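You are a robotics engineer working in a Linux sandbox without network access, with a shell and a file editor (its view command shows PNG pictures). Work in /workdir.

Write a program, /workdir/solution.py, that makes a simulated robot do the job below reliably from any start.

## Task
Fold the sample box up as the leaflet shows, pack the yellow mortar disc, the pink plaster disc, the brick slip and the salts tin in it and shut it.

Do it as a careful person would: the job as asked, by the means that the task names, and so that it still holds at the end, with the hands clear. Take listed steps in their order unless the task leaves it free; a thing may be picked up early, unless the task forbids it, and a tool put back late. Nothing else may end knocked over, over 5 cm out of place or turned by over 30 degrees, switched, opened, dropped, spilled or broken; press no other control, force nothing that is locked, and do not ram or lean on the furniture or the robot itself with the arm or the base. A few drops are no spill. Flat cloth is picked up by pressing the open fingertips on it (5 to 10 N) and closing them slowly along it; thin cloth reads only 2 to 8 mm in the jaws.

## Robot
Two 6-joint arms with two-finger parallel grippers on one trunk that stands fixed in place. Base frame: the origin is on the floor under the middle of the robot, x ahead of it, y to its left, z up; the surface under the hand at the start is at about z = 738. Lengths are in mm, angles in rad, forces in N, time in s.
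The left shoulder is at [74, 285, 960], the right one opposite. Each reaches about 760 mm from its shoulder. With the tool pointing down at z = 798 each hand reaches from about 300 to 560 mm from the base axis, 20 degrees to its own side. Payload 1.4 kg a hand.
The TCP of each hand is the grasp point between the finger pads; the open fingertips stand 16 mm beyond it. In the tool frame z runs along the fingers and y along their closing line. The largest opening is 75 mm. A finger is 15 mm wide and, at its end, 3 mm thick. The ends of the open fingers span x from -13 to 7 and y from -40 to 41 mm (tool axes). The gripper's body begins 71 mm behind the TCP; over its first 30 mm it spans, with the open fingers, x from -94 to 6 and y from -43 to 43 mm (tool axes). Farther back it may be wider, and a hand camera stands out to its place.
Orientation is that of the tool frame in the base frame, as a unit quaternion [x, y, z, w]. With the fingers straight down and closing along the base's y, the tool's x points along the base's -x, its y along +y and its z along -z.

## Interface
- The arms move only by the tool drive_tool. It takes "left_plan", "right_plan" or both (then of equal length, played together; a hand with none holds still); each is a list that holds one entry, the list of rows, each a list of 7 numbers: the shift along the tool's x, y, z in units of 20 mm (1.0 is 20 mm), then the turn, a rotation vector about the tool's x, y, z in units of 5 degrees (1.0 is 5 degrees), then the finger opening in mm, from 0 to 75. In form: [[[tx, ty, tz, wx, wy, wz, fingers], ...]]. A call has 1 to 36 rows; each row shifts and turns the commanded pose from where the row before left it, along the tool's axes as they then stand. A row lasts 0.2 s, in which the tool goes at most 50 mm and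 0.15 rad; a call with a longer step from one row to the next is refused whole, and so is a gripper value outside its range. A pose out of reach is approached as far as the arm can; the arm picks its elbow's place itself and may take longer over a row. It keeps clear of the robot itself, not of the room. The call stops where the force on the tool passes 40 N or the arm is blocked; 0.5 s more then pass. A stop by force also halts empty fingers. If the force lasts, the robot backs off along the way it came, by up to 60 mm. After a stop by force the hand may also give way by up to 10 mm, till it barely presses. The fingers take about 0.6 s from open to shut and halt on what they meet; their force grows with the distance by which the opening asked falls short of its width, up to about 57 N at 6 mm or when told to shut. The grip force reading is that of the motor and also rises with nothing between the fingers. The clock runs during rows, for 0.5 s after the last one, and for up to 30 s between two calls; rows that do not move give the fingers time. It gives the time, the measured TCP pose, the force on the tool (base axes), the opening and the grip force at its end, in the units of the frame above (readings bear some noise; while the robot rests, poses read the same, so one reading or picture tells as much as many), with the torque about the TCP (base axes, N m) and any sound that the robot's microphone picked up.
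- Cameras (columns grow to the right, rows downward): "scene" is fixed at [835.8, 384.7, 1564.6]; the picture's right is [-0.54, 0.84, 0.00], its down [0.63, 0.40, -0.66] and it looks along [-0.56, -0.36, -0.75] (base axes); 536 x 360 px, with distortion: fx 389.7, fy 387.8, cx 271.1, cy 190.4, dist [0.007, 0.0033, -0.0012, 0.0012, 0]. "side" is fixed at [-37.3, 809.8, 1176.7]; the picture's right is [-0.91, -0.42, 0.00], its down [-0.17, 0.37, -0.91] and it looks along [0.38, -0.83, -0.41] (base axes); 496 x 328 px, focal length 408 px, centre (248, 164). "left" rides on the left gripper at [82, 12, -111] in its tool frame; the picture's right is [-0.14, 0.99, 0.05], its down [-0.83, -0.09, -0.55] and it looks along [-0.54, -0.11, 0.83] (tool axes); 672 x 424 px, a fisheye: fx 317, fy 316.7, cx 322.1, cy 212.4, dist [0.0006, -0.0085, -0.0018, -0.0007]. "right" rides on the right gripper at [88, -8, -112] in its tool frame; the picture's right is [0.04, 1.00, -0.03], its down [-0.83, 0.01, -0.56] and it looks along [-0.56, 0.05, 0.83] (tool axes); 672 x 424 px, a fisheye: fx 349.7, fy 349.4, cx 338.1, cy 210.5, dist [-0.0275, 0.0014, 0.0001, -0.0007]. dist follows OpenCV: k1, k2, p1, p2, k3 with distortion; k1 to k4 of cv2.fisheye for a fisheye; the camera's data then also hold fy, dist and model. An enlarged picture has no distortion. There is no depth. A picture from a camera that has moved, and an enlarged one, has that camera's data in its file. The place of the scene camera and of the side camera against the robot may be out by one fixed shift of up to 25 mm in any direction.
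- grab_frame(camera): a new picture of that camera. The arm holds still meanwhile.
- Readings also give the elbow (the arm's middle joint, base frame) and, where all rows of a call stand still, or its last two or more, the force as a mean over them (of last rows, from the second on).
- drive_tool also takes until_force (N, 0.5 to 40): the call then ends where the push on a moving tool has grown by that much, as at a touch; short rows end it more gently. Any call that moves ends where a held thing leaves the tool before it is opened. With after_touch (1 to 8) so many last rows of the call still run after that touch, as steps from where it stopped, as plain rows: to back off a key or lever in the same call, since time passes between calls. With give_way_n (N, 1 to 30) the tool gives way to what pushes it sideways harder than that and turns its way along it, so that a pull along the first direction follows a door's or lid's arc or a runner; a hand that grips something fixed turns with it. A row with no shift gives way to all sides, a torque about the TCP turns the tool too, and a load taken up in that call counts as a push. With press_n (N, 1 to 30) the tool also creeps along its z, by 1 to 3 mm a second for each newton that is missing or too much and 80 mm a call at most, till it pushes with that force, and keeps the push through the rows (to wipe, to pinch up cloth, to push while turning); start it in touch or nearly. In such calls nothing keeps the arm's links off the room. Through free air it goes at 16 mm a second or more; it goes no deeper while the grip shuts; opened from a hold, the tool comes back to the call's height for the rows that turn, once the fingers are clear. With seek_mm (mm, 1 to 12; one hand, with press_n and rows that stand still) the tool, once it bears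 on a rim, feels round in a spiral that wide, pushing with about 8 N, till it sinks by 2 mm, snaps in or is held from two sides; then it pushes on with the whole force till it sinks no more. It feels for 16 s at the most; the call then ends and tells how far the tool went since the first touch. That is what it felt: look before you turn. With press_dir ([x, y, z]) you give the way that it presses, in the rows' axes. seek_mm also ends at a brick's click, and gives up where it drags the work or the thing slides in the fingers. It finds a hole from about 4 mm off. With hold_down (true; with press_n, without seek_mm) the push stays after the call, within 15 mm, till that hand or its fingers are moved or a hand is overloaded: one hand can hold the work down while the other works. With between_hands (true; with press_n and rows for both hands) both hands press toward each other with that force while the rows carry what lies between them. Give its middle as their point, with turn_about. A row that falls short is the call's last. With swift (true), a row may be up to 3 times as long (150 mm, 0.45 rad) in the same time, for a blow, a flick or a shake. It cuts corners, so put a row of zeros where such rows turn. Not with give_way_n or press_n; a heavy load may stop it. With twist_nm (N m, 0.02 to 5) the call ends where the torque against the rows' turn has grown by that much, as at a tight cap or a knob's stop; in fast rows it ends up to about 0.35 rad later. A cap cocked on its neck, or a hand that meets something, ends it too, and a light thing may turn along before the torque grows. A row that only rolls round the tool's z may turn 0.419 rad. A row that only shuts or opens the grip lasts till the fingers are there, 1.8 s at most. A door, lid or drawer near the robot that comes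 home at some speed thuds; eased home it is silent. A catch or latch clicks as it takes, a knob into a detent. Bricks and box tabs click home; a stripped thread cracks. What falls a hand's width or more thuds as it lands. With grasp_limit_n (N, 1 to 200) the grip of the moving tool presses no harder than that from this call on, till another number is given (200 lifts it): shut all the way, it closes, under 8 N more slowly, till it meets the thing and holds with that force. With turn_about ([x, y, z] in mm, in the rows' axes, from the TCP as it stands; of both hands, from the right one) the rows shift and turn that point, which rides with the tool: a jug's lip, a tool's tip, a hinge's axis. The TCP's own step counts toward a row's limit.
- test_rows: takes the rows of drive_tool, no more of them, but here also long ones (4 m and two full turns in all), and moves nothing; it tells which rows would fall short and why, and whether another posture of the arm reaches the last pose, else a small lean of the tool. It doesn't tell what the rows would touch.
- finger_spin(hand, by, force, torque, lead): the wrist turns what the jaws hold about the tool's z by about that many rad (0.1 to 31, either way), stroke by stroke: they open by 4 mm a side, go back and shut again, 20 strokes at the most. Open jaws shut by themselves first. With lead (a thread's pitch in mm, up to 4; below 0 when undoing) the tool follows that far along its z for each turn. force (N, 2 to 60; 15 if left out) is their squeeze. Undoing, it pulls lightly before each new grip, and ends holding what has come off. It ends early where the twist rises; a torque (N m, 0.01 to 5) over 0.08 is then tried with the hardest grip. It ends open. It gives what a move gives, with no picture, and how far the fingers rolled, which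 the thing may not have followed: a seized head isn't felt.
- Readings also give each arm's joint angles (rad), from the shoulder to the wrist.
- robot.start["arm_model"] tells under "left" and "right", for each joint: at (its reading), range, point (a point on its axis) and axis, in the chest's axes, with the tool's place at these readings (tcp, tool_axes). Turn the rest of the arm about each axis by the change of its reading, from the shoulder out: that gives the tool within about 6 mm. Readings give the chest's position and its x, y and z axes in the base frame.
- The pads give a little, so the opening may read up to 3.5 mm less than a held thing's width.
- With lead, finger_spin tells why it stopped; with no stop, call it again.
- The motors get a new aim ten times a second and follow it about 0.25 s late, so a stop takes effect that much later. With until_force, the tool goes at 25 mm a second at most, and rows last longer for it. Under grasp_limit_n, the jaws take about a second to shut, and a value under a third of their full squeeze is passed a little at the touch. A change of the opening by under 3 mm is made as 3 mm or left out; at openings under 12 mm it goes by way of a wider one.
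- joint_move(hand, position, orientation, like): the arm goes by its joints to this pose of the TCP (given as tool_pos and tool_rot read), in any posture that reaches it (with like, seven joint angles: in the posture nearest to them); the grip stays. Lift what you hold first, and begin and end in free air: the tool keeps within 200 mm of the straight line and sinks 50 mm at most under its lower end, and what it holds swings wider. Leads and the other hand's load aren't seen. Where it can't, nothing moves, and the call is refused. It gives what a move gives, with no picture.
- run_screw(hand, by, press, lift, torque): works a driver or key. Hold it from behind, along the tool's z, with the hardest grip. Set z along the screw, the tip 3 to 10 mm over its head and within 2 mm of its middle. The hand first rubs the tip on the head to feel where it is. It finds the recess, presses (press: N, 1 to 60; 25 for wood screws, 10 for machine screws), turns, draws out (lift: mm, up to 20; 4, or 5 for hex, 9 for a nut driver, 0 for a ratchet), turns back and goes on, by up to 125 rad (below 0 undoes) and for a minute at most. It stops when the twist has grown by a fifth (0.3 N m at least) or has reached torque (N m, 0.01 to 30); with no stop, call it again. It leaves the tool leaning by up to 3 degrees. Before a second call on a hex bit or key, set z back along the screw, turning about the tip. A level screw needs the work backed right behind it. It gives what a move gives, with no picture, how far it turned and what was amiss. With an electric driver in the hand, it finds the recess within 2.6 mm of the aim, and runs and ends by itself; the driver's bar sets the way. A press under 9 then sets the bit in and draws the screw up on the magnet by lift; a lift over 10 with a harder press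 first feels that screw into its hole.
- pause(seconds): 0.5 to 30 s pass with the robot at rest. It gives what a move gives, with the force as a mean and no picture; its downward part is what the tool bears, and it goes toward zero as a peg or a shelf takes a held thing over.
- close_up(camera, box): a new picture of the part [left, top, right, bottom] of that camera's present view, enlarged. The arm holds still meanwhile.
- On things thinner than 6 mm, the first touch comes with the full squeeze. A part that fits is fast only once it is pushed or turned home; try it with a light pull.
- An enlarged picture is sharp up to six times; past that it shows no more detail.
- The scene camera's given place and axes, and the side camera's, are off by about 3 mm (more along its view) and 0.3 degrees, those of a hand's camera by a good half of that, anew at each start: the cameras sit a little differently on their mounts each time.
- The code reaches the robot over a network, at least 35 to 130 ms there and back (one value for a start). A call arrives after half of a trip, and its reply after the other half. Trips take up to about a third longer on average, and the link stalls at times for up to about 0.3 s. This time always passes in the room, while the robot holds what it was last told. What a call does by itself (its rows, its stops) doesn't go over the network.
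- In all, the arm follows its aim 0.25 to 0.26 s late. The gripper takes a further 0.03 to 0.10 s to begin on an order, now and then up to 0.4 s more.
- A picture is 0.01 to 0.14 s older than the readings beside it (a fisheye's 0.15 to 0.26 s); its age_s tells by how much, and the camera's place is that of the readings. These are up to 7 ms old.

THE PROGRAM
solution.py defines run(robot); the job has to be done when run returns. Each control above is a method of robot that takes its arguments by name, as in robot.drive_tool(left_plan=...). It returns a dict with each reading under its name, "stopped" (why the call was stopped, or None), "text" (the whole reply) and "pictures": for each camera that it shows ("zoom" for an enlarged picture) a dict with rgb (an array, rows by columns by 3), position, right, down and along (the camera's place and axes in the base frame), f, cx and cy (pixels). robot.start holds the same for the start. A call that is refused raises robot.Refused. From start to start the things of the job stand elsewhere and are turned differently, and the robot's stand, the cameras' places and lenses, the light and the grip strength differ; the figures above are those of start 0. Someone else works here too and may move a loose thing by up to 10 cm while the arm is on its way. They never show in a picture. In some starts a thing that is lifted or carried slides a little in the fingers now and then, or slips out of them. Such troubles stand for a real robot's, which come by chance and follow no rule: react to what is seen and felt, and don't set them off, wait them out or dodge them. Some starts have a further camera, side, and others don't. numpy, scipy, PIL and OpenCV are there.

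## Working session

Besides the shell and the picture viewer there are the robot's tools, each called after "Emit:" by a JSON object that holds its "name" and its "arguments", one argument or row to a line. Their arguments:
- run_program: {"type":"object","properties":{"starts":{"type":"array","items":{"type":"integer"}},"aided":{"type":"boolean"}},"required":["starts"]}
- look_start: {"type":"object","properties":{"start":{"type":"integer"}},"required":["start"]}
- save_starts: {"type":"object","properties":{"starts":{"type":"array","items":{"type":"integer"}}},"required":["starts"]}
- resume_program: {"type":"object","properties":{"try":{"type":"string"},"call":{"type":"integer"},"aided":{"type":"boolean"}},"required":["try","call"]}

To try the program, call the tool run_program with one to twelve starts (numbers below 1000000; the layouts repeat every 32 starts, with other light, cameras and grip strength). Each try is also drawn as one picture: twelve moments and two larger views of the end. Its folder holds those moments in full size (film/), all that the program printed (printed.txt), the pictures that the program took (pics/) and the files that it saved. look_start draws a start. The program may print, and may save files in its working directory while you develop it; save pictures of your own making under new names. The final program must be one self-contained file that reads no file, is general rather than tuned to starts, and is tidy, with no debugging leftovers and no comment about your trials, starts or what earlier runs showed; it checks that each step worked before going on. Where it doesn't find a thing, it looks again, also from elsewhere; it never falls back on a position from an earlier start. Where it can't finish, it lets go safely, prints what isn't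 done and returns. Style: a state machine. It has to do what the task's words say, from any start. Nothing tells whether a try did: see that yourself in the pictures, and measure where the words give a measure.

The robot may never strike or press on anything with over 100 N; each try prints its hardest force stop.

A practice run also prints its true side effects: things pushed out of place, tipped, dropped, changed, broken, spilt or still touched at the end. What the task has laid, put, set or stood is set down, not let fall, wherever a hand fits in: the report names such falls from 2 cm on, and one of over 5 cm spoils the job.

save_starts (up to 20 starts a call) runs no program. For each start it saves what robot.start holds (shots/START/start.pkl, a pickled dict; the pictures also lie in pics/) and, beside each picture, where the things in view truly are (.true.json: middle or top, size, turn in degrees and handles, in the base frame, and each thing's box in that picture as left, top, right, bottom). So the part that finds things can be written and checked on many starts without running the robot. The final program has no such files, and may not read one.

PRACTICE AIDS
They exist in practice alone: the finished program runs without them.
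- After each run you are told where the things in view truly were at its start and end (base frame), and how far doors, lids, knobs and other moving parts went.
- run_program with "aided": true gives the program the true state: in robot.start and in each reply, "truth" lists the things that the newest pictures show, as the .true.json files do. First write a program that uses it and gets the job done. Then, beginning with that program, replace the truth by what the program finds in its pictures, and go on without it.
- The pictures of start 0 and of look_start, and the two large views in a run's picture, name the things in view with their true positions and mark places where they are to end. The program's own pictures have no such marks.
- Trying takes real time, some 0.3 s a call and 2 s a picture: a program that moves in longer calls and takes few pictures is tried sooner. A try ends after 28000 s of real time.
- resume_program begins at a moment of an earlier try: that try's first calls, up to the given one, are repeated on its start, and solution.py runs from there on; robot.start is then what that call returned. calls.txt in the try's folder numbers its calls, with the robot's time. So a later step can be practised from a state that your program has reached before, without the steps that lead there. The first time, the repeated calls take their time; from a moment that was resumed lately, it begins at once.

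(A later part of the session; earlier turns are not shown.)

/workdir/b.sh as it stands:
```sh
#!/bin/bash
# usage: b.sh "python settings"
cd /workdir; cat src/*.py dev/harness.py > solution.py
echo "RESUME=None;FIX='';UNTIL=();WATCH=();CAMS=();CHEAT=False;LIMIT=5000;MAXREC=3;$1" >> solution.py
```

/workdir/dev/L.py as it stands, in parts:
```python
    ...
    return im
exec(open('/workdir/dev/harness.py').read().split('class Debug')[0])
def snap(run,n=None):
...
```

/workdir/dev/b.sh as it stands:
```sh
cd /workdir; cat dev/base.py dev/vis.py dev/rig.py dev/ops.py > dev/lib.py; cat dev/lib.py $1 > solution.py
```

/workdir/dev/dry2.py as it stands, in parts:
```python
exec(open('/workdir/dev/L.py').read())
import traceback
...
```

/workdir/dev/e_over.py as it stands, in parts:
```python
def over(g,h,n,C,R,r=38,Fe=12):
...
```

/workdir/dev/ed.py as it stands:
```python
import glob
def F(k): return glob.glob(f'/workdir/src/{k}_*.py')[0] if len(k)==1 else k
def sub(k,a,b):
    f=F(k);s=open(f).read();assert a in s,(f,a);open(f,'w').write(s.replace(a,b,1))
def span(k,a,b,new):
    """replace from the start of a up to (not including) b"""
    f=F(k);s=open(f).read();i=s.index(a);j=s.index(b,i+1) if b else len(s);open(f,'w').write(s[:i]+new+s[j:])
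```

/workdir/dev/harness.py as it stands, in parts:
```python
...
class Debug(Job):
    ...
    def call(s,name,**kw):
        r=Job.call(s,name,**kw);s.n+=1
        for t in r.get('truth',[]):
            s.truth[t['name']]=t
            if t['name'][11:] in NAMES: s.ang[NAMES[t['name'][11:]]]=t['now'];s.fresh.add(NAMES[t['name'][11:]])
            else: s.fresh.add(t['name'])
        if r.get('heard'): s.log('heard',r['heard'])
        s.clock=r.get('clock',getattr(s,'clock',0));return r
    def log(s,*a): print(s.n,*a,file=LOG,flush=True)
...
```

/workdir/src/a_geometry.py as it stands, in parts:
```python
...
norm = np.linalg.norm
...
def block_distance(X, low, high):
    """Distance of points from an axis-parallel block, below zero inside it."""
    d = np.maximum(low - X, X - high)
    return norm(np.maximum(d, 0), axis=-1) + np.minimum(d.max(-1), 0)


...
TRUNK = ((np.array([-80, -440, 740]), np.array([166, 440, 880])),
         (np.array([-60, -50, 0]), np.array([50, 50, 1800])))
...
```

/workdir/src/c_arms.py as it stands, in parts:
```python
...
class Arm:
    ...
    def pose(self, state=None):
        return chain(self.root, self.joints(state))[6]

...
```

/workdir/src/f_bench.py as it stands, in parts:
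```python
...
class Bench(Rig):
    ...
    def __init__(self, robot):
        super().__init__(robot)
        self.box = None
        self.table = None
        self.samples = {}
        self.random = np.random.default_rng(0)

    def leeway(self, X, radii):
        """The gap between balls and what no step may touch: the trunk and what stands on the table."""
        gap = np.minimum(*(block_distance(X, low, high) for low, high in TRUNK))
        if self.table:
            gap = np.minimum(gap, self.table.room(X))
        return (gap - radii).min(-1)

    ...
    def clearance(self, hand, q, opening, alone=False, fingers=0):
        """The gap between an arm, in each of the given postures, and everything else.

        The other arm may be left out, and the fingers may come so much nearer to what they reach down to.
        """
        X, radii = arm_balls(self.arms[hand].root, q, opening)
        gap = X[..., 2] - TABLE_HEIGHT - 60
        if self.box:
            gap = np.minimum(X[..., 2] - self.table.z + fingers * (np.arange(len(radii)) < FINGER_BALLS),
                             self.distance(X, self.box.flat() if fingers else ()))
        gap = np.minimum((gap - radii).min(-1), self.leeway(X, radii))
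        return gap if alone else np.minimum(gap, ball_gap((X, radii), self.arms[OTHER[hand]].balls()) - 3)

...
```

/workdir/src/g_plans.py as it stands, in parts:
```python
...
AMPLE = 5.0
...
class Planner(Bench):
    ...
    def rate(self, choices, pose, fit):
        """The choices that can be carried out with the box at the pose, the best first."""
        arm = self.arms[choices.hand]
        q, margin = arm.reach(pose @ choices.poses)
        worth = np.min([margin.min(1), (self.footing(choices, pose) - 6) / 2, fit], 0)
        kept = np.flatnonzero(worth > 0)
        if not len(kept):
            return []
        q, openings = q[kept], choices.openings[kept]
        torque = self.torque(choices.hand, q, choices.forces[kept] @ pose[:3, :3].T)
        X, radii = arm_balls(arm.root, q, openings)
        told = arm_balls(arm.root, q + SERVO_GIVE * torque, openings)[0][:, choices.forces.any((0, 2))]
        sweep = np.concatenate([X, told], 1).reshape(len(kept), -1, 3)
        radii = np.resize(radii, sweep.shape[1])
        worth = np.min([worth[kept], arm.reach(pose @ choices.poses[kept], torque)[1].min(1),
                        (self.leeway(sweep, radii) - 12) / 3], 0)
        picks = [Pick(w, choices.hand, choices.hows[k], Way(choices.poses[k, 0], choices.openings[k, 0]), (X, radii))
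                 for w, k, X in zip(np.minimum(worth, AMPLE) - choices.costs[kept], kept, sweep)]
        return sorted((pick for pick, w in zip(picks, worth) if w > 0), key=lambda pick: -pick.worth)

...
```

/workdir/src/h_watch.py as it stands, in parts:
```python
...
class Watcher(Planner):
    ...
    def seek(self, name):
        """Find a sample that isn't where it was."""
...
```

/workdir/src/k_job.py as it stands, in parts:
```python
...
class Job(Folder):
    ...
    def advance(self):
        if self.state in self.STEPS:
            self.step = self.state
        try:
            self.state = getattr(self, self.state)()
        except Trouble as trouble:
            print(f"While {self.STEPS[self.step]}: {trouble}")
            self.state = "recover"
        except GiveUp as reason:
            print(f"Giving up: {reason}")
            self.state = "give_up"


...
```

```bash
cd /workdir && for s in 23 31; do grep -m1 -B9 "fell short" runs/082_start$s/log.txt | cut -c1-140 | sed 's/  */ /g'; done; echo; grep -m1 -B16 "keep its place" runs/082_start24/log.txt | cut -c1-140 | sed 's/  */ /g'; cat src/i_carry.py
```

```text
111 swing_over+19 l[-61 1 26] e[ 3 1 14] o75 feL=-28 sideL=147 beL=-28 box[ 6. 0. -2.]
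112 swing_over+19 l[-59 1 23] e[ 5 1 14] o75 feL=-41 sideL=151 beL=-41 box[ 6. 0. -2.]
113 swing_over+19 l[-56 1 16] e[8 1 8] o75 feL=-76 sideL=161 beL=-76 box[ 6. 0. -2.]
115 fold_flange+10 l[-118 0 73] e[ 0 0 -2] o74 feL=-44 sideL=96 beL=-44 box[ 6. 0. -2.]
116 leave_hold+1 r[ 44 -81 5] e[-1 3 1] o0 box[ 6. 0. -2.]
117 leave_hold+2 r[ 43 -81 69] e[-2 2 -1] o0 box[ 6. 0. -2.]
122 track [453. 116.] -6 q0.52/399 sideL:96/96(47) feL:-44/-44(9) beL:-46/-44(9) | 
122 === sides t=236 real=205
122 plan 0.3 left [415. 150.] 0 MOVE 63s
!! While folding the sides: the right hand fell short of its way
0 === survey t=0 real=0
27 size [186.6 178.6 50.6 8.5 3.3] [407. 121.4 739.1] -15 {}
27 samples yello [ 312. -142.]/[ 314. -143.] pink [ 384. -136.]/[ 387. -136.] brick [ 343. -254.]/[ 345. -254.] salts [ 525. -296.]/[ 530. 
73 size [186.5 178.7 50.5 8.2 3.7] [405.7 119.6 738.6] -15 {'yello': array([ 312., -142.]), 'pink ': array([ 384., -136.]), 'brick': ar
73 === sides t=150 real=113
73 plan 1.8 left [406. 120.] -15 here 1s
77 samples yello None/[ 232. -134.]
80 samples yello [ 231. -132.]/[ 232. -134.]
!! While folding the sides: the right hand fell short of its way

530 transfer+7 r[-59 44 29] e[-2 -3 -3] o47 
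531 transfer+8 r[-63 45 24] e[-4 -4 -7] o47 
532 transfer+11 r[-59 48 1] e[-4 -4 -4] o47 
533 transfer+17 r[-56 50 1] e[ 0 -2 -4] o58 
534 rise+6 r[-55 50 73] e[ 0 -2 -3] o58 
539 track [ 474. -101.] 0 q0.26/522 back:4/4(138) lid:0/-1(124) | 
539 samples yello [ 528. -135.]/[ 527. -136.] pink [413. -55.]/[411. -53.] brick [530. -68.]/[528. -66.]
539 === pack t=1130 real=1117
543 samples salts None/[ 627. -119.]
546 samples salts [ 631. -121.]/[ 627. -119.]
550 samples salts None/[ 627. -119.]
553 samples salts [ 627. -119.]/[ 627. -119.]
557 samples salts None/[ 627. -119.]
560 samples salts [ 627. -119.]/[ 627. -119.]
564 samples salts None/[ 627. -119.]
567 samples salts [ 631. -122.]/[ 627. -119.]
!! While packing the samples: the salts tin doesn't keep its place
# --------------------------------------------------------------------------
# Moving the samples
# --------------------------------------------------------------------------

Grip = namedtuple("Grip", "worth hand pose opening")
GRASP = (-2.0, 0.0, 9.0)


class Carrier(Watcher):
    """Takes the samples from place to place."""

    def grips(self, name):
        """The ways to take a sample by its sides, the best first."""
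        sample = self.samples[name]
        if sample.radius:
            sides = [(azimuth, 2 * sample.radius) for azimuth in range(-180, 180, 15)]
        else:
            sides = [(yaw_of(sample.pose) + 90 * k, 2 * sample.half[1 - k % 2]) for k in range(4)]
        grips = []
        for tilt in (-20, -10, 0, 10, 20, 30, 38, 46):
            height = 3.5 + 7 * np.cos(np.radians(tilt)) + 9 * np.sin(np.radians(abs(tilt)))
            for azimuth, width in sides:
                pose = at(apply(sample.pose, (0, 0, height - SAMPLE_HEIGHT)), tool(azimuth, tilt), GRASP)
                opening = min(75, width + 18)
                for hand, arm in self.arms.items():
                    q, margin = arm.reach(np.array([pose, tr(0, 0, 45) @ pose]))
                    if margin.min() > 0 and opening > width + 7:
                        worth = min(margin.min(), self.clearance(hand, q, opening, alone=True, fingers=6).min(), AMPLE)
                        if worth > 0:
                            grips.append(Grip(worth - abs(tilt) / 20 - 2 * (width > 58), hand, pose, opening))
        return sorted(grips, key=lambda grip: -grip.worth)

    def carrying_way(self, sample, grip, goal):
        """Tool poses that take a sample from its grip to the goal, no higher than is needed; None if there are none."""
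        arm = self.arms[grip.hand]
        change = inv(grip.pose) @ goal
        count = int(max(norm(change[:3, 3]) / 12, norm(turn_of(change)) / 5)) + 2
        level = between(grip.pose, goal, np.linspace(0, 1, count), GRASP)
        heights = np.array([20, 42, self.box.H + 26])
        poses = np.array([tr(0, 0, z) @ level for z in heights])
        q, margin = arm.reach(poses)
        rim = apply(poses[:, :, None] @ inv(grip.pose), sample.foot())
        free = ((self.clearance(grip.hand, q, grip.opening - 14, alone=True) > 3) & (margin > 0)
                & (self.distance(rim).min(-1) > np.minimum(16, 3 * np.minimum(range(count), range(count)[::-1]) - 2)))
        steps = np.pad(free.argmax(0), 2, mode="edge")
        steps = np.max([steps[k:k + count] for k in range(5)], 0)
        return poses[steps, range(count)] if free[steps, range(count)].all() else None

    def plan_carry(self, name, places, costs):
        """The best grip on a sample that takes it to one of the places: the grip, the way and the tool's last pose."""
        sample, options = self.samples[name], []
        grips = self.grips(name)
        with self.without(name):
            for grip in grips:
                goals = places @ inv(sample.pose) @ grip.pose
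                arm = self.arms[grip.hand]
                q, margin = arm.reach(goals)
                worth = np.where(margin > 1, np.minimum(margin, AMPLE), -99) - costs - abs(q[:, 5] - arm.reach(grip.pose)[0][5]) / 200
                best = np.argsort(-worth)[:min(50, (margin > 1).sum())]
                gaps = self.clearance(grip.hand, q[best], grip.opening - 8, alone=True, fingers=6)
                worth = np.where(gaps > 0, grip.worth + worth[best] + np.minimum(gaps, AMPLE), -99)
                options += [(worth[k], grip, goals[best[k]]) for k in np.argsort(-worth)[:3] if gaps[k] > 0]
            for _, grip, goal in sorted(options, key=lambda option: -option[0])[:80]:
                way = self.carrying_way(sample, grip, goal)
                if way is not None:
                    return grip, way, goal
        return None

    def carry(self, name, places, costs):
        """Set a sample down at one of the places. Tells whether the hands found a way to do that."""
        for _ in range(4):
            plan = self.plan_carry(name, places, costs)
            if not plan:
                return False
            grip, way, goal = plan
            self.make_way(grip.hand, way)
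            self.travel(grip.hand, tr(0, 0, 45) @ grip.pose, 75)
            before = self.samples[name]
            seen = self.samples_in(self.look([grip.hand]), [name], before.pose[:3, 3], 25).get(name)
            if not seen:
                self.seek(name)
                continue
            self.samples[name] = seen
            turn = wrap(yaw_of(seen.pose) - yaw_of(before.pose), 180)
            if norm(seen.pose[:3, 3] - before.pose[:3, 3]) < 4 and abs(turn) < 7:
                self.transfer(name, grip, way, goal)
                return True
        raise Trouble(f"the {name} doesn't keep its place")

    def transfer(self, name, grip, way, goal):
        hand, arm, sample, to_box = grip.hand, self.arms[grip.hand], self.samples[name], inv(self.box.pose)
        self.move({hand: [Way(to_box @ tr(0, 0, z) @ grip.pose, grip.opening) for z in (22, 0)]}, step=10, hold=1)
        self.move({hand: [Way(to_box @ grip.pose, 0)]}, hold=4, grasp_limit_n=18)
        if arm.gap < 32:
            raise Trouble(f"the fingers missed the {name}")
        try:
            self.move({hand: [Way(to_box @ T, 0) for T in way]}, step=14, point=GRASP)
            self.move({hand: [Way(to_box @ tr(0, 0, 26) @ goal, 0)]}, step=10)
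            lag = np.clip(apply(to_box @ goal, TIP) - self.where(hand), -6, 6)
            goal = self.box.pose @ tr(*lag[:2]) @ to_box @ goal
            self.move({hand: [Way(to_box @ goal, 0), Way(to_box @ goal, 0, down(2))]}, step=8, hold=1)
        finally:
            pose = arm.pose() @ inv(grip.pose) @ sample.pose
            self.samples[name] = sample._replace(pose=tr(*pose[:2, 3], sample.pose[2, 3]) @ rz(yaw_of(pose)))
        if arm.gap < 32:
            raise Trouble(f"the {name} slipped out of the fingers")
        self.move({hand: [Way(to_box @ goal, min(75, arm.gap + 11))]}, hold=2, grasp_limit_n=200)
        self.rise(hand)

    def set_aside(self, name, X, radii):
        """Put a sample where it is easy to take, near the table's right edge and clear of the given balls."""
        sample = self.samples[name]
        spots = level_grid(np.arange(180, 640, 25), np.arange(-700, 300, 25), sample.pose[2, 3]).reshape(-1, 3)
        spots = spots[(self.table.inside(spots) > 55) & (self.table.room(spots) > 80)]
        gaps = [other.distance(spots) - 60 for key, other in self.samples.items() if key != name]
        distance, k = KDTree(X).query(spots, 4)
        spots = spots[np.min(gaps + [(distance - radii[k]).min(1) - 60], 0) > 0]
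        costs = ((spots[:, :2] @ self.table.edges[1, :2] - self.table.edges[1, 2]) / 40
                 + abs(norm(spots[:, :2] - ROOT["right"][:2, 3], axis=1) - 350) / 100
                 + norm(spots - sample.pose[:3, 3], axis=1) / 300)
        turns = range(-90, 91, 30)
        places = np.array([tr(*spot) @ rz(yaw_of(sample.pose) + turn) for spot in spots for turn in turns])
        return self.carry(name, places, np.repeat(costs, len(turns)))

    def shove(self, name, shifts):
        """Slide a sample with a fingertip on its top, by one of the shifts, each given with its cost. Tells whether it can."""
        sample, options = self.samples[name], []
        top = sample.pose[:3, 3]
        for (hand, arm), (cost, shift), tilt, roll in product(self.arms.items(), shifts, range(0, 66, 8), (0, 90, -90)):
            out = top - arm.root[:3, 3]
            start = at(top + 8 * shift / norm(shift), tool(np.degrees(np.arctan2(out[1], out[0])), tilt, roll))
            poses = np.array([tr(0, 0, 35) @ start, start, tr(*shift) @ start, tr(*shift + (0, 0, 35)) @ start])
            q, margin = arm.reach(poses)
            if margin.min() > 0:
                with self.without(name):
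                    gap = min(self.clearance(hand, q, 0.0, alone=True).min(), self.distance(sample.foot() + shift + (0, 0, 9)).min() - 6)
                if gap > 0:
                    options.append((min(margin.min(), 3 * gap, AMPLE) - cost - tilt / 50, hand, poses, shift))
        if not options:
            return False
        _, hand, poses, shift = max(options, key=lambda option: option[0])
        self.make_way(hand, poses)
        self.travel(hand, poses[0], 0)
        _, start, end, above = inv(self.box.pose) @ poses
        pull = down(5) + 2.5 * (shift / norm(shift)) @ self.box.pose[:3, :3]
        self.move({hand: [Way(start, 0), Way(start, 0, down(5)), Way(start, 0, pull), Way(end, 0, pull), Way(end), Way(above)]}, step=8)
        self.seek(name)
        return True

    def draw_near(self, name):
        """Slide a sample that the fingers can't take towards where the right hand works best."""
        place = self.samples[name].pose[:3, 3]
        shifts = [apply(rz(azimuth), (length, 0, 0)) for azimuth in range(0, 360, 30) for length in (70, 40)]
        if not self.shove(name, [(norm((place + shift)[:2] - (400, -250)) / 20, shift) for shift in shifts
                                 if self.table.inside(place + shift) > 45 and self.table.room(place + shift) > 35]):
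            raise Trouble(f"the {name} is out of reach")

    def misplacement(self, name):
        """The shift that takes a packed sample clear of where wings and flap come down."""
        box = self.box
        foot = apply(inv(box.pose), self.samples[name].foot())[:, :2]
        shift = np.maximum((18 - box.a, 18 - box.b) - foot.min(0), 0) + np.minimum((box.a - 18, box.b + 9) - foot.max(0), 0)
        return box.pose[:3, :2] @ (shift + 6 * np.sign(shift))

    def footprint(self, goal):
        """Balls that cover the table where the box lies, and where it passes on its way to the goal."""
        poses = between(self.box.pose, goal, np.linspace(0, 1, 12), PIVOT)
        X = apply(poses[:, None], self.box.shadow()).reshape(-1, 3)
        return X, np.full(len(X), 5.0)

    def make_room(self, *sweeps):
        """Set aside the samples that lie in the sweeps. Tells whether there were any."""
        X, radii = (np.concatenate(part) for part in zip(*sweeps))
        names = [name for name, sample in self.samples.items()
                 if not self.is_packed(name) and (sample.distance(X) - radii).min() < 8]
        if names and not any([self.set_aside(name, X, radii) for name in names]):
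            self.draw_near(names[0])
        return bool(names)

    def berths(self, name):
        """Places for a sample near the box's corners, clear of where wings and flap come down, and their costs."""
        box, sample, places, costs = self.box, self.samples[name], [], []
        for yaw in range(0, 360, 15 if sample.radius else 90):
            reach = sample.radius + (sample.half if yaw % 180 == 0 else sample.half[::-1])
            for sx, sy, ix, iy in product((-1, 1), (-1, 1), (-3, 0, 6), (0, 6)):
                middle = np.array([sx, sy]) * ((box.a - 24 - ix, box.b - 20 - iy) - reach) + (0, 5)
                place = box.pose @ tr(*middle, HALF + SAMPLE_HEIGHT) @ rz(yaw)
                foot = sample._replace(pose=place).foot()
                gap = min([other.distance(foot).min() for key, other in self.samples.items() if key != name], default=99)
                if gap > 2:
                    places.append(place)
                    costs.append(max(ix / 8, -ix) + iy / 8 - 0.3 * (sx + sy) + max(0, 8 - gap) / 3 + (reach[1] > reach[0]))
        return np.array(places), np.array(costs)
```

```bash
cd /workdir && sed -n '120,124p' runs/082_start23/calls.txt | cut -c1-300; sed -n '74,83p' runs/082_start31/calls.txt | cut -c1-300; awk '$1>=80 && $1<=135' runs/082_start31/log.txt | grep -v "transfer\|let_go\|rise" | cut -c1-110 | sed 's/  */ /g' | head -30; sed -n 120,208p src/a_geometry.py | grep -A28 "^def solve"; cat src/e_things.py | sed -n '/^def find_samples/,$p'
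```

```text
120 236.5 s pause
121 236.6 s grab_frame
122 236.6 s grab_frame
123 261.9 s drive_tool
124 267.1 s drive_tool
74 155.4 s drive_tool
75 158.2 s drive_tool
76 159.3 s pause
77 159.5 s grab_frame
78 161.8 s drive_tool
79 162.9 s pause
80 163.1 s grab_frame
81 164.5 s drive_tool
82 167.3 s drive_tool
83 168.6 s drive_tool
80 samples yello [ 231. -132.]/[ 232. -134.]
82 === recover t=167 real=131
92 track [406. 119.] -15 q0.56/371 sideL:0/0(51) feL:0/-0(15) beL:0/0(18) | 
92 === sides t=182 real=142
92 plan 1.8 left [406. 119.] -15 here 1s
96 samples pink [ 383. -139.]/[ 386. -138.]
108 samples yello [ 231. -135.]/[ 232. -134.]
109 === recover t=220 real=172
119 track [406. 119.] -15 q0.57/370 sideL:0/0(49) feL:-2/-0(14) beL:0/0(17) | 
119 === sides t=236 real=183
119 plan 1.8 left [406. 119.] -15 here 1s
123 samples yello [ 230. -135.]/[ 232. -134.]
124 === recover t=249 real=193
134 track [406. 119.] -15 q0.57/371 sideL:0/0(48) feL:0/-0(13) beL:0/0(17) | 
134 === sides t=264 real=207
134 plan 1.8 left [406. 119.] -15 here 2s
def solve(root, T):
    """Joint angles for tool poses, and how many degrees they keep from the limits."""
    T = inv(root) @ T
    w = apply(T, (-44, 0, -166.3))
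    a1 = np.arctan2(w[..., 1], w[..., 0])
    M = rz(-np.degrees(a1)) @ T @ ry(-90.0)
    a5 = np.arcsin(np.clip(M[..., 1, 0], -1, 1))
    a6 = np.arctan2(-M[..., 1, 2], M[..., 1, 1])
    pitch = (np.arctan2(-M[..., 2, 0], M[..., 0, 0]) + 2) % (2 * np.pi) - 2
    r = np.hypot(w[..., 0], w[..., 1]) - 20 - 74 * np.cos(pitch)
    z = w[..., 2] + 74 * np.sin(pitch)
    upper, fore, d = 264.0, np.hypot(245, 60), np.hypot(r, z)
    bend = np.arccos(np.clip((d * d - upper ** 2 - fore ** 2) / (2 * upper * fore), -1, 1))
    a2 = np.arctan2(r, z) - np.arctan2(fore * np.sin(bend), upper + fore * np.cos(bend))
    a3 = bend - np.arctan2(245, 60)
    q = np.degrees(np.stack([a1, a2, a3, pitch - a2 - a3, a5, a6], -1))
    return q, np.minimum(spare(q), 0.4 * (upper + fore - d))


def spare(q):
    return np.minimum(q - LOW, HIGH - q).min(-1)


def levers(F, X):
    """Joint torques (N m) for each newton along x, y and z at the point X."""
    return np.stack([np.cross(F[j][..., :3, k], X - F[j][..., :3, 3]) for j, k in enumerate(AXES)], -2) / 1000


def weight_torques(F):
def find_samples(views, names, low, high, table, cell=1.6):
    """Those of the named samples that the pictures show on the table between two corners."""
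    grid = level_grid(np.arange(low[0] - 50, high[0] + 50, cell), np.arange(low[1] - 50, high[1] + 50, cell),
                      table.z + SAMPLE_HEIGHT)
    weights, hue, grain = 1e-3, 0, 0
    for view in views:
        colours, seen = view.plan(grid, 1.0)
        weight = seen * (300 / norm(grid - view.pose()[:3, 3], axis=-1)) ** 3
        square = (slopes(colours, seen) ** 2).mean(-1)
        weights, hue = weights + weight, hue + weight[..., None] * (tint(colours) - view.arm.white)
        grain = grain + weight * square / (abs(square) + (0.015 * cell) ** 2)
    hue, grain = hue / weights[..., None], (grain / weights).ravel()
    within = np.pad(np.ones(np.array(grid.shape[:2]) - 2 * int(50 / cell), bool), int(50 / cell))
    within &= (table.inside(grid) > 0) & (table.room(grid) > 10)
    found = {}
    for name in names:
        if name == BRICK:
            shapes = [Sample(rz(yaw), k * np.array([32.5, 22.5]), 0) for yaw in range(0, 180, 4) for k in (0.93, 1, 1.07)]
            alike = np.clip((hue[..., 0] - 0.3) / 0.12, 0, 1)
        else:
            shapes = [Sample(np.eye(4), np.zeros(2), radius) for radius in (22.5, 24, 25.5, 27)]
            alike = np.exp(-(((hue - TINTS[name]) / (0.14, 0.24)) ** 2).sum(-1) ** 2)
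        alike = cv2.blur(alike * (weights > 0.01), (int(28 / cell),) * 2)
        cells = np.flatnonzero((alike > 0.4) & within)
        best = 0.48
        for shape in shapes if len(cells) else []:
            points, normals = shape.outline()
            shifts = (np.round(points.real / cell) * grid.shape[1] + np.round(points.imag / cell)).astype(int)
            score = sum((grain[cells + shift] / normal ** 2).real for shift, normal in zip(shifts, normals))
            score *= np.sqrt(alike.flat[cells]) / len(points)
            if score.max() > best:
                best = score.max()
                found[name] = shape._replace(pose=tr(*grid.reshape(-1, 3)[cells[score.argmax()]]) @ shape.pose)
    return found
```

```bash
cd /workdir && cat > /tmp/e1.py <<'E'
import sys;sys.path.insert(0,'/workdir/dev')
from ed import *
sub('i','''        """Set a sample down at one of the places. Tells whether the hands found a way to do that."""
''','''        """Set a sample down at one of the places. Tells whether the hands found a way to do that.

        A last look comes before the grip. Where that view is too flat to show the sample, one from above stands in for it.
        """
        confirmed = False
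''')
sub('i','''25).get(name)
            if not seen:
                self.seek(name)
''','''25).get(name, confirmed and before)
            if not seen:
                self.seek(name)
                confirmed = norm(self.samples[name].pose[:3, 3] - before.pose[:3, 3]) < 10
''')
sub('/workdir/dev/harness.py','''        if r.get('heard')''','''        if 'out of reach' in r.get('text','') and name=='drive_tool': s.log('TEXT',r['text'][:300].split('\\n')[0],*[a.motors.round() for a in s.arms.values()])
        if r.get('heard')''')
E
python3 /tmp/e1.py; sed -n '/^def hand_balls/,$p' src/a_geometry.py; ./b.sh "UNTIL=('sides',);RESUME=('082_start31',119)
def EXP(j):
    G=j.grips('yellow mortar disc');j.log(len(G))
    for g in G[:60:3]:
        P=tr(0,0,45)@g.pose;a=j.arms[g.hand];q=a.reach(P)[0];X,r=arm_balls(a.root,q,75.)
        d=block_distance(X,*TRUNK[0])-r
        try: j.make_way(g.hand,[P]);j.travel(g.hand,P,75);ok='ok'
        except Trouble as e: ok='BAD'
        j.log(ok,g.hand,round(g.worth,1),q.round(),round(d.min()),d.argmin(),X[d.argmin()].round(),round((block_distance(X,*TRUNK[1])-r).min()))
"
```

```text
def hand_balls(opening):
    """Balls (x, y, z, radius) that fill a hand, in its tool frame; the fingers come first."""
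    finger = FINGER + np.multiply.outer(opening, (0, 0.5, 0, 0))[..., None, :]
    palm = np.broadcast_to(PALM, finger.shape[:-2] + PALM.shape)
    return np.concatenate([finger, finger * (1, -1, 1, 1), palm], -2)


def arm_balls(root, q, opening):
    """Middles and radii of the balls that fill an arm, in the base frame."""
    F = chain(root, q)
    balls = hand_balls(opening)
    middles = [apply(F[6][..., None, :, :], balls[..., :3])]
    middles += [apply(F[link], middle)[..., None, :] for link, middle, _ in LIMBS]
    return np.concatenate(middles, -2), np.r_[hand_balls(0.0)[:, 3], [r for _, _, r in LIMBS]]


def ball_gap(one, other):
    """The narrowest gap between two sets of balls."""
    (X, r), (Y, s) = one, other
    square = (X * X).sum(-1)[..., :, None] + (Y * Y).sum(-1)[..., None, :] - 2 * X @ np.swapaxes(Y, -1, -2)
    return (np.sqrt(np.maximum(square, 0)) - r[:, None] - s).min((-1, -2))
```

Emit:
{"name": "resume_program", "arguments": {
  "try": "082_start31",
  "call": 119,
  "aided": true
}}

```text
start 31: the program ran to its end; ended at 379 s after 41 calls; force stops 0; side effects: none; picture: runs/083_start31/film.png
truly, at the start (base frame, mm): sample box middle [398.0, 126.0, 736.0], turned -14.0 degrees; yellow mortar disc middle [308.0, -139.0, 744.0], turned -177.0 degrees; sample box inside top [399.0, 128.0, 738.0], turned -14.0 degrees; pink plaster disc middle [381.0, -132.0, 744.0], turned -171.0 degrees; brick slip middle [340.0, -250.0, 744.0], turned 146.0 degrees; salts tin middle [525.0, -291.0, 745.0], turned 11.0 degrees; sample box left side middle [283.0, 154.0, 736.0], turned to 0.0 degrees (shut 90.0, open 0.0); sample box left front ear middle [256.0, 43.0, 736.0], turned to -0.0 degrees (shut 90.0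, open 0.0); sample box front wall middle [371.0, 14.0, 736.0], turned to -0.0 degrees (shut 90.0, open 0.0); sample box wall top middle [364.0, -14.0, 736.0], turned to -0.0 degrees (shut 90.0, open 0.0); sample box inner wall middle [357.0, -41.0, 736.0], turned to -0.0 degrees (shut 90.0, open 0.0); sample box left back ear middle [310.0, 265.0, 736.0], turned to 0.0 degrees (shut 90.0, open 0.0); sample box back wall middle [426.0, 237.0, 736.0], turned to -0.0 degrees (shut 90.0, open 0.0); sample box right front ear middle [486.0, -13.0, 736.0], turned to -0.0 degrees (shut 90.0, open 0.0); sample box right side middle [514.0, 98.0, 736.0], turned to 0.0 degrees (shut 90.0, open 0.0); sample box right back ear middle [541.0, 209.0, 736.0], turned to 0.0 degrees (shut 90.0, open 0.0)
truly, at the end (base frame, mm): sample box middle [398.0, 126.0, 736.0], turned -14.0 degrees; yellow mortar disc middle [227.0, -130.0, 744.0], turned 178.0 degrees; sample box inside top [399.0, 128.0, 738.0], turned -14.0 degrees; pink plaster disc middle [333.0, -522.0, 744.0], turned 129.0 degrees; brick slip middle [340.0, -250.0, 744.0], turned 146.0 degrees; salts tin middle [525.0, -291.0, 745.0], turned 11.0 degrees; sample box inner wall middle [357.0, -41.0, 736.0], turned to -0.0 degrees (shut 90.0, open 0.0); sample box left front ear middle [256.0, 43.0, 736.0], turned to -0.0 degrees (shut 90.0, open 0.0); sample box wall top middle [364.0, -14.0, 736.0], turned to -0.0 degrees (shut 90.0, open 0.0); sample box front wall middle [371.0, 14.0, 736.0], turned to -0.0 degrees (shut 90.0, open 0.0); sample box right front ear middle [486.0, -13.0, 736.0], turned to -0.0 degrees (shut 90.0, open 0.0); sample box left side middle [283.0, 154.0, 736.0], turned to 0.0 degrees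 (shut 90.0, open 0.0); sample box right side middle [514.0, 98.0, 736.0], turned to 0.0 degrees (shut 90.0, open 0.0); sample box left back ear middle [310.0, 265.0, 736.0], turned to 0.0 degrees (shut 90.0, open 0.0); sample box back wall middle [426.0, 237.0, 736.0], turned to -0.0 degrees (shut 90.0, open 0.0)
truly, parts that move: sample box left side turns from 90 (shut) to 0 (open) degrees: 0 at the start, 0 to 0 on the way, 0 at the end; sample box left front ear turns from 90 (shut) to 0 (open) degrees: -0 at the start, -0 to -0 on the way, -0 at the end; sample box front wall turns from 90 (shut) to 0 (open) degrees: -0 at the start, -0 to -0 on the way, -0 at the end; sample box wall top turns from 90 (shut) to 0 (open) degrees: -0 at the start, -0 to -0 on the way, -0 at the end; sample box inner wall turns from 90 (shut) to 0 (open) degrees: -0 at the start, -0 to -0 on the way, -0 at the end; sample box left back ear turns from 90 (shut) to 0 (open) degrees: 0 at the start, 0 to 0 on the way, 0 at the end; sample box back wall turns from 90 (shut) to 0 (open) degrees: -0 at the start, -0 to -0 on the way, -0 at the end; sample box right front ear turns from 90 (shut) to 0 (open) degrees: -0 at the start, -0 to -0 on the way, -0 at the end
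160 sides real=70 {}
```

```bash
cd /workdir && cut -c1-330 runs/083_start31/log.txt | sed 's/  */ /g;s/\. / /g' | head -40
```

```text
119 57
121 ok left 5.0 [-69 66 -45 70 -1 6.] 6 32 [ 185 -152 866.] 52
123 ok right 4.5 [ 27 5 58 25 10 102.] 9 32 [ 188 -164 865.] 138
125 ok right 4.5 [ 51 24 33 43 -3 -23.] 9 14 [ 188 -107 865.] 122
127 ok right 4.0 [20 8 60 21 20 95.] 12 32 [ 191 -176 862.] 150
129 ok right 4.0 [24 24 38 41 16 53.] 36 18 [ 206 -168 794.] 131
131 ok left 4.0 [-57 64 -35 69 -20 -70.] 45 0 [215 -98 794.] 98
133 ok right 4.0 [40 34 21 55 4 9.] 36 0 [ 206 -103 794.] 150
135 ok right 4.0 [ 49 34 21 55 -3 -10.] 23 0 [ 193 -120 794.] 124
137 ok left 3.9 [-69 52 -20 49 -4 21.] 3 32 [ 182 -127 867.] 47
139 TEXT clock: 307.6 [ 1 2 14 78 0 2.] [ 20 1 66 16 20 107.]
139 BAD right 3.4 [ 21 1 67 14 19 112.] 3 33 [ 182 -188 854.] 158
143 TEXT clock: 318.2 [ 1 2 14 78 0 2.] [ 57 29 27 50 -8 -31.]
143 BAD right 3.4 [ 58 30 27 50 -10 -31.] 3 14 [ 182 -107 862.] 101
146 ok left 3.1 [-59 53 -18 57 -39 91.] 21 35 [ 192 -101 903.] 86
148 ok left 2.9 [-66 37 11 15 -13 21.] 3 32 [ 182 -102 861.] 66
150 ok left 2.7 [-56 46 -1 34 -46 74.] 25 35 [ 195 -102 904.] 93
152 ok right 2.7 [ 20 6 61 18 46 -83.] 9 16 [ 187 -163 886.] 151
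154 ok left 2.1 [-63 32 29 -13 -20 19.] 3 32 [182 -86 851.] 76
156 ok right 0.3 [ 26 10 52 32 38 -95.] 12 16 [ 190 -162 887.] 148
158 ok left -0.3 [-62 36 15 10 -26 36.] 7 34 [ 184 -120 887.] 81
160 ok left -0.5 [-68 43 -2 30 -3 6.] -1 32 [ 178 -128 865.] 55
160 END {'sideL': 0, 'feL': 0, 'front': 0, 'top': 0, 'inner': 0, 'beL': 0, 'back': 0, 'sideR': 0, 'feR': 0, 'beR': 0, 'wingL': 0, 'lid': 0, 'flap': 0, 'wingR': 0}
!! 160 sides real=70 {}
```

```bash
cd /workdir && cat > /tmp/e1.py <<'E'
import sys;sys.path.insert(0,'/workdir/dev')
from ed import *
sub('f','''    def leeway(self, X, radii):
        """The gap between balls and what no step may touch: the trunk and what stands on the table."""
        gap = np.minimum(*(block_distance(X, low, high) for low, high in TRUNK))
''','''    def whim(self, count=None):
        """Random costs that grow with each setback in a row, so that a way that fails isn't chosen over and over."""
        return self.random.uniform(0, 1.5 * max(0, self.setbacks - 1), count)

    def leeway(self, X, radii, trunk_margin=0):
        """The gap between balls and what no step may touch: the trunk and what stands on the table."""
        gap = np.minimum(*(block_distance(X, low, high) for low, high in TRUNK)) - trunk_margin
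''')
sub('f','self.leeway(X, radii))','self.leeway(X, radii, 10))')
sub('f','''        self.random =''','''        self.setbacks = 0
        self.random =''')
sub('g','''np.minimum(worth, AMPLE) - choices.costs[kept], kept, sweep)]''','''np.minimum(worth, AMPLE) - choices.costs[kept] - self.whim(len(kept)), kept, sweep)]''')
sub('i','''- 2 * (width > 58), hand''','''- 2 * (width > 58) - self.whim(), hand''')
sub('k','''        if self.state in self.STEPS:
            self.step = self.state
        try:
            self.state = getattr(self, self.state)()
        except Trouble as trouble:
''','''        working = self.state in self.STEPS
        if working:
            self.step = self.state
        try:
            self.state = getattr(self, self.state)()
            if working:
                self.setbacks = 0
        except Trouble as trouble:
            self.setbacks += 1
''')
E
python3 /tmp/e1.py; grep -n "=== wings" runs/082_start21/log.txt | head -4; awk '$1>=440' runs/082_start21/log.txt | grep "plan\|track\|!!" | cut -c1-90 | sed 's/  */ /g;s/ [0-9]*s$//' | uniq -c | head -16
```

```text
243:422 === wings t=851 real=847
285:478 === wings t=979 real=970
308:514 === wings t=1054 real=1046
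334:537 === wings t=1127 real=1223
      1 478 track [372. 100.] 10 q0.28/524 back:4/3(138) lid:-2/-1(119) wingR:104/103(48) | 
      1 478 plan -8.8 left [ 355. -100.] -10 MOVE
      1 492 track [354. -98.] -10 q0.26/517 back:4/3(119) lid:-2/-1(108) | 
      1 492 plan -5.9 left [354. -98.] -10 here
      1 514 track [352. -97.] -10 q0.26/521 back:4/3(117) lid:-2/-1(104) wingL:6/5(27) | 
      1 514 plan -1.9 left [ 370. -125.] -10 MOVE
      1 528 track [ 368. -125.] -10 q0.25/516 back:4/3(119) lid:-2/-2(107) | 
     11 528 plan -1.7 left [ 370. -125.] -10 MOVE
      1 537 track [ 368. -124.] -10 q0.26/514 back:4/3(120) lid:-2/-2(108) wingL:8/5(31) | 
     12 537 plan -1.7 left [ 370. -125.] -10 MOVE
      1 546 track [ 369. -124.] -10 q0.26/517 back:4/3(120) lid:-2/-2(108) wingL:8/5(31) | 
     12 546 plan -1.7 left [ 370. -125.] -10 MOVE
      1 555 track [ 368. -124.] -10 q0.26/515 back:4/3(118) lid:-2/-2(106) wingL:8/5(29) | 
     12 555 plan -1.7 left [ 370. -125.] -10 MOVE
      1 564 track [ 368. -124.] -10 q0.26/517 back:4/3(117) lid:-2/-2(105) wingL:6/5(30) | 
     12 564 plan -1.7 left [ 370. -125.] -10 MOVE
```

```bash
cd /workdir && grep -n "whim" src/*.py | cut -c1-80; awk '$1>=492 && $1<=504' runs/082_start21/log.txt | cut -c1-110 | sed 's/  */ /g'; echo; grep -A36 -m1 "=== front" runs/082_start27/log.txt | cut -c1-120 | sed 's/  */ /g'; grep "track.*front:" runs/082_start27/log.txt | cut -c1-120 | sed 's/  */ /g'
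```

```text
src/f_bench.py:23:    def whim(self, count=None):
src/g_plans.py:315:                 for w, k, X in zip(np.minimum(worth, AMPLE) 
src/i_carry.py:30:                            grips.append(Grip(worth - abs(tilt
492 track [354. -98.] -10 q0.26/517 back:4/3(119) lid:-2/-1(108) | 
492 plan -5.9 left [354. -98.] -10 here 1s
497 glance [-1. 0. -1.] q0.38 
498 take_hold+5 r[ 40 157 1] e[-5 -3 -4] o0 tilt3
499 pinch_up+8 l[-108 255 -1] e[-1 3 -1] o63 tilt3
500 pinch_up+10 l[-103 254 -1] e[ 0 2 -2] o53 tilt3
501 pinch_up+15 l[-96 254 0] e[-1 2 -2] o52 wingL=11 tilt3
502 pinch_up+15 l[-96 255 2] e[-1 3 -1] o52 wingL=21 tilt3
503 pinch_up+15 l[-107 255 5] e[0 0 0] o37 wingL=5
503 === recover t=1040 real=1034
504 let_go+6 l[-124 255 13] e[0 0 0] o52 tilt3

266 === front t=521 real=559
266 plan 2.4 right [437. 124.] -1 here 0s
271 glance [0. 1. 0.] q0.40 
272 take_hold+5 l[-6 88 0] e[-6 1 -3] o0 
273 pinch_up+8 r[ -1 -168 1] e[-1 -1 0] o66 
274 pinch_up+10 r[ -1 -166 0] e[-1 -4 0] o60 
275 pinch_up+15 r[ -2 -154 -1] e[-2 -1 -3] o52 top=4 inner=4
276 pinch_up+15 r[ -1 -156 2] e[-1 -3 -2] o51 top=8 inner=8
277 pinch_up+15 r[ -2 -159 7] e[-2 -8 3] o40 top=3 inner=36
278 pinch_up+19 r[ 2 -156 7] e[ 2 -3 -1] o75 top=-1 inner=13
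279 pinch_up+21 r[ 1 -184 6] e[ 1 0 -2] o75 
280 roll_front+13 r[ 2 -199 1] e[2 2 4] o75 
281 roll_front+16 r[ 2 -194 19] e[2 4 2] o75 front=4 top=4 inner=20
282 roll_front+16 r[ 2 -185 38] e[2 1 1] o75 front=11 top=9 inner=28
283 roll_front+16 r[ 2 -174 53] e[ 2 -3 0] o75 front=21
284 roll_front+16 r[ 2 -153 72] e[ 2 -8 3] o75 front=36 top=12 inner=31
285 roll_front+16 r[ 2 -132 83] e[ 2 -7 6] o75 front=51
286 roll_front+17 r[ 0 -212 84] e[ 0 0 -2] o75 front=22 top=1 inner=15
287 roll_front+18 r[ 1 -210 36] e[ 1 -3 -2] o36 
288 roll_front+19 r[ 1 -117 75] e[ 1 -14 -2] o36 front=68 top=8 inner=25
289 roll_front+20 r[ 3 -81 65] e[ 2 -9 10] o36 feL=99 front=91 top=29 inner=33 feR=99
290 roll_front+21 r[ 7 -63 41] e[ 7 4 17] o36 top=81 inner=31
291 roll_front+24 r[ 6 -86 24] e[6 3 6] o27 feL=92 top=98 inner=47 sideR=91 feR=92
292 roll_front+24 r[ 7 -89 19] e[7 2 8] o22 inner=57
293 roll_front+24 r[ 7 -91 19] e[7 4 9] o19 feL=91 front=89 top=90 inner=71 feR=91
294 roll_front+24 r[ 7 -92 19] e[7 5 9] o16 top=82 inner=83
295 roll_front+24 r[ 7 -93 19] e[7 5 9] o16 inner=85
296 roll_front+29 r[ 7 -93 19] e[7 4 7] o55 front=86 top=78 inner=63
297 rise+6 r[ 1 -98 70] e[ 1 -1 -3] o55 front=52 top=54 inner=45
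298 leave_hold+1 l[-5 87 2] e[-5 0 -1] o0 
299 leave_hold+2 l[-2 86 69] e[-2 0 -1] o0 
304 track [437. 124.] -1 q0.39/537 front:60/52(23) top:0/54(24) inner:94/45(26) | 
304 === front t=590 real=631
304 plan 2.4 right [437. 124.] -1 here 0s
309 glance [0. 0. 0.] q0.37 
310 take_hold+5 l[-4 87 0] e[-4 0 -2] o0 
311 roll_front+8 r[ 3 -160 37] e[ 3 4 16] o75 feL=92 front=48 top=66 inner=56 feR=92
304 track [437. 124.] -1 q0.39/537 front:60/52(23) top:0/54(24) inner:94/45(26) | 
327 track [437. 124.] -1 q0.40/487 front:56/52(46) top:0/18(46) inner:84/71(47) | 
350 track [438. 124.] -1 q0.41/496 front:56/52(49) top:0/19(49) inner:84/71(49) | 
373 track [438. 124.] -1 q0.42/493 front:54/52(44) top:0/18(45) inner:88/71(45) | 
396 track [437. 125.] -1 q0.42/492 front:54/52(46) top:0/17(46) inner:86/70(46) | 
419 track [438. 124.] -1 q0.42/497 front:54/52(46) top:0/17(45) inner:86/70(45) | 
```

```bash
cd /workdir && awk '$1>=311 && $1<=320 || $1>=334 && $1<=343' runs/082_start27/log.txt | cut -c1-120 | sed 's/  */ /g'; grep size runs/082_start27/log.txt | tail -1 | cut -c1-60; sed -n '/^def match_folds/,$p' src/e_track.py; grep -n "^FOLD\|^ANGLE\|^RANGE" -A4 src/e_track.py
```

```text
311 roll_front+8 r[ 3 -160 37] e[ 3 4 16] o75 feL=92 front=48 top=66 inner=56 feR=92
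312 roll_front+9 r[ -2 -106 32] e[-1 -6 -4] o75 feL=95 front=81 top=54 inner=45 feR=96
313 roll_front+21 r[ 0 -65 36] e[-1 3 12] o43 sideL=92 feL=103 top=0 inner=118 feR=102
314 roll_front+24 r[ -1 -84 33] e[-1 6 15] o43 front=83
315 roll_front+24 r[ 0 -84 34] e[ 0 8 23] o43 
316 roll_front+24 r[ 0 -85 33] e[ 0 11 23] o43 
317 roll_front+24 r[ 0 -85 33] e[ 0 12 23] o43 
318 roll_front+24 r[ 0 -85 33] e[ 0 12 23] o43 
319 roll_front+29 r[ 1 -94 28] e[ 1 3 16] o55 front=65 top=18 inner=71
320 rise+6 r[ 1 -96 72] e[ 1 1 -1] o55 front=52
334 roll_front+8 r[ 1 -163 18] e[ 1 0 -1] o75 
335 roll_front+9 r[ 3 -106 32] e[ 3 -6 -4] o75 feL=101 front=81
336 roll_front+21 r[ 3 -77 28] e[ 3 -9 6] o46 front=67 inner=102
337 roll_front+24 r[ 2 -96 28] e[ 2 -7 10] o46 
338 roll_front+24 r[ 3 -97 28] e[ 3 -6 17] o46 
339 roll_front+24 r[ 3 -98 28] e[ 3 -2 18] o46 front=65
340 roll_front+24 r[ 3 -98 28] e[ 3 -1 18] o46 
341 roll_front+24 r[ 3 -98 28] e[ 3 -1 18] o46 
342 roll_front+29 r[ 3 -98 27] e[ 3 -1 15] o55 front=60 inner=71
343 rise+6 r[ 3 -100 72] e[ 3 -2 -1] o55 front=52
71 size [202.8 203.3  47.9   7.6   2.7] [355.5 212.5 738.1] 
def match_folds(sights, names, name="floor", bases=np.eye(4)[None], merits=np.zeros(1)):
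    """For each given pose of a panel's parent: the best match of the panel and all that hang from it, and their angles.

    Only the named panels may have turned. With each angle comes the match of that panel's family.
    """
    box = sights[0].box
    panel, now = box.panels[name], box.angles[name]
    fixed = set(box.panels) - {member for other in names for member in box.family(other)}
    angles = np.arange(*FOLD_RANGES[name.rstrip("LR")], 15 if name == "top" else 2.0) if name in names else np.array([now])
    T = (bases[:, None] @ panel.crease @ ry(angles) @ inv(panel.crease)).reshape(-1, 4, 4)
    doubt = 1 + 0.04 * sum(len(box.marks[member]) for member in box.family(name))
    score = np.tile(-doubt * np.minimum(abs(angles - now) / 40, 1), len(bases))
    lines = box.lines(name)
    if name not in fixed and len(lines):
        placed = moved(lines, T)
        score += sum((sight.match(T, lines) * sight.open_to(placed, fixed)).sum(1) for sight in sights)
        score -= (placed[..., 0, 2] < -5).sum(1)
    merits = np.repeat(merits, len(angles)) + score
    children = [child for child, p in box.panels.items() if p.parent == name and not fixed >= set(box.family(child))]
    kept = np.argsort(-merits)[:40 if children else 400]
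    score, results = score[kept], [{} for _ in kept]
    for child in children:
        gains, found = match_folds(sights, names, child, T[kept], merits[kept])
        score += gains
        for result, more in zip(results, found):
            result.update(more)
    best, found = np.full(len(bases), -50.0), [{}] * len(bases)
    for k, total, result in zip(kept, score, results):
        base, turn = divmod(k, len(angles))
        if total > best[base]:
            best[base], found[base] = total, {name: (angles[turn], total), **result}
    return best, found


5:FOLD_RANGES = {"side": (0, 135), "front ear": (-70, 140), "back ear": (-70, 140), "wing": (0, 135), "front": (0, 92),
6-               "top": (0, 95), "inner": (0, 125), "back": (0, 95), "lid": (-50, 96), "flap": (-10, 125)}
7-
8-
9-def moved(lines, T):
```

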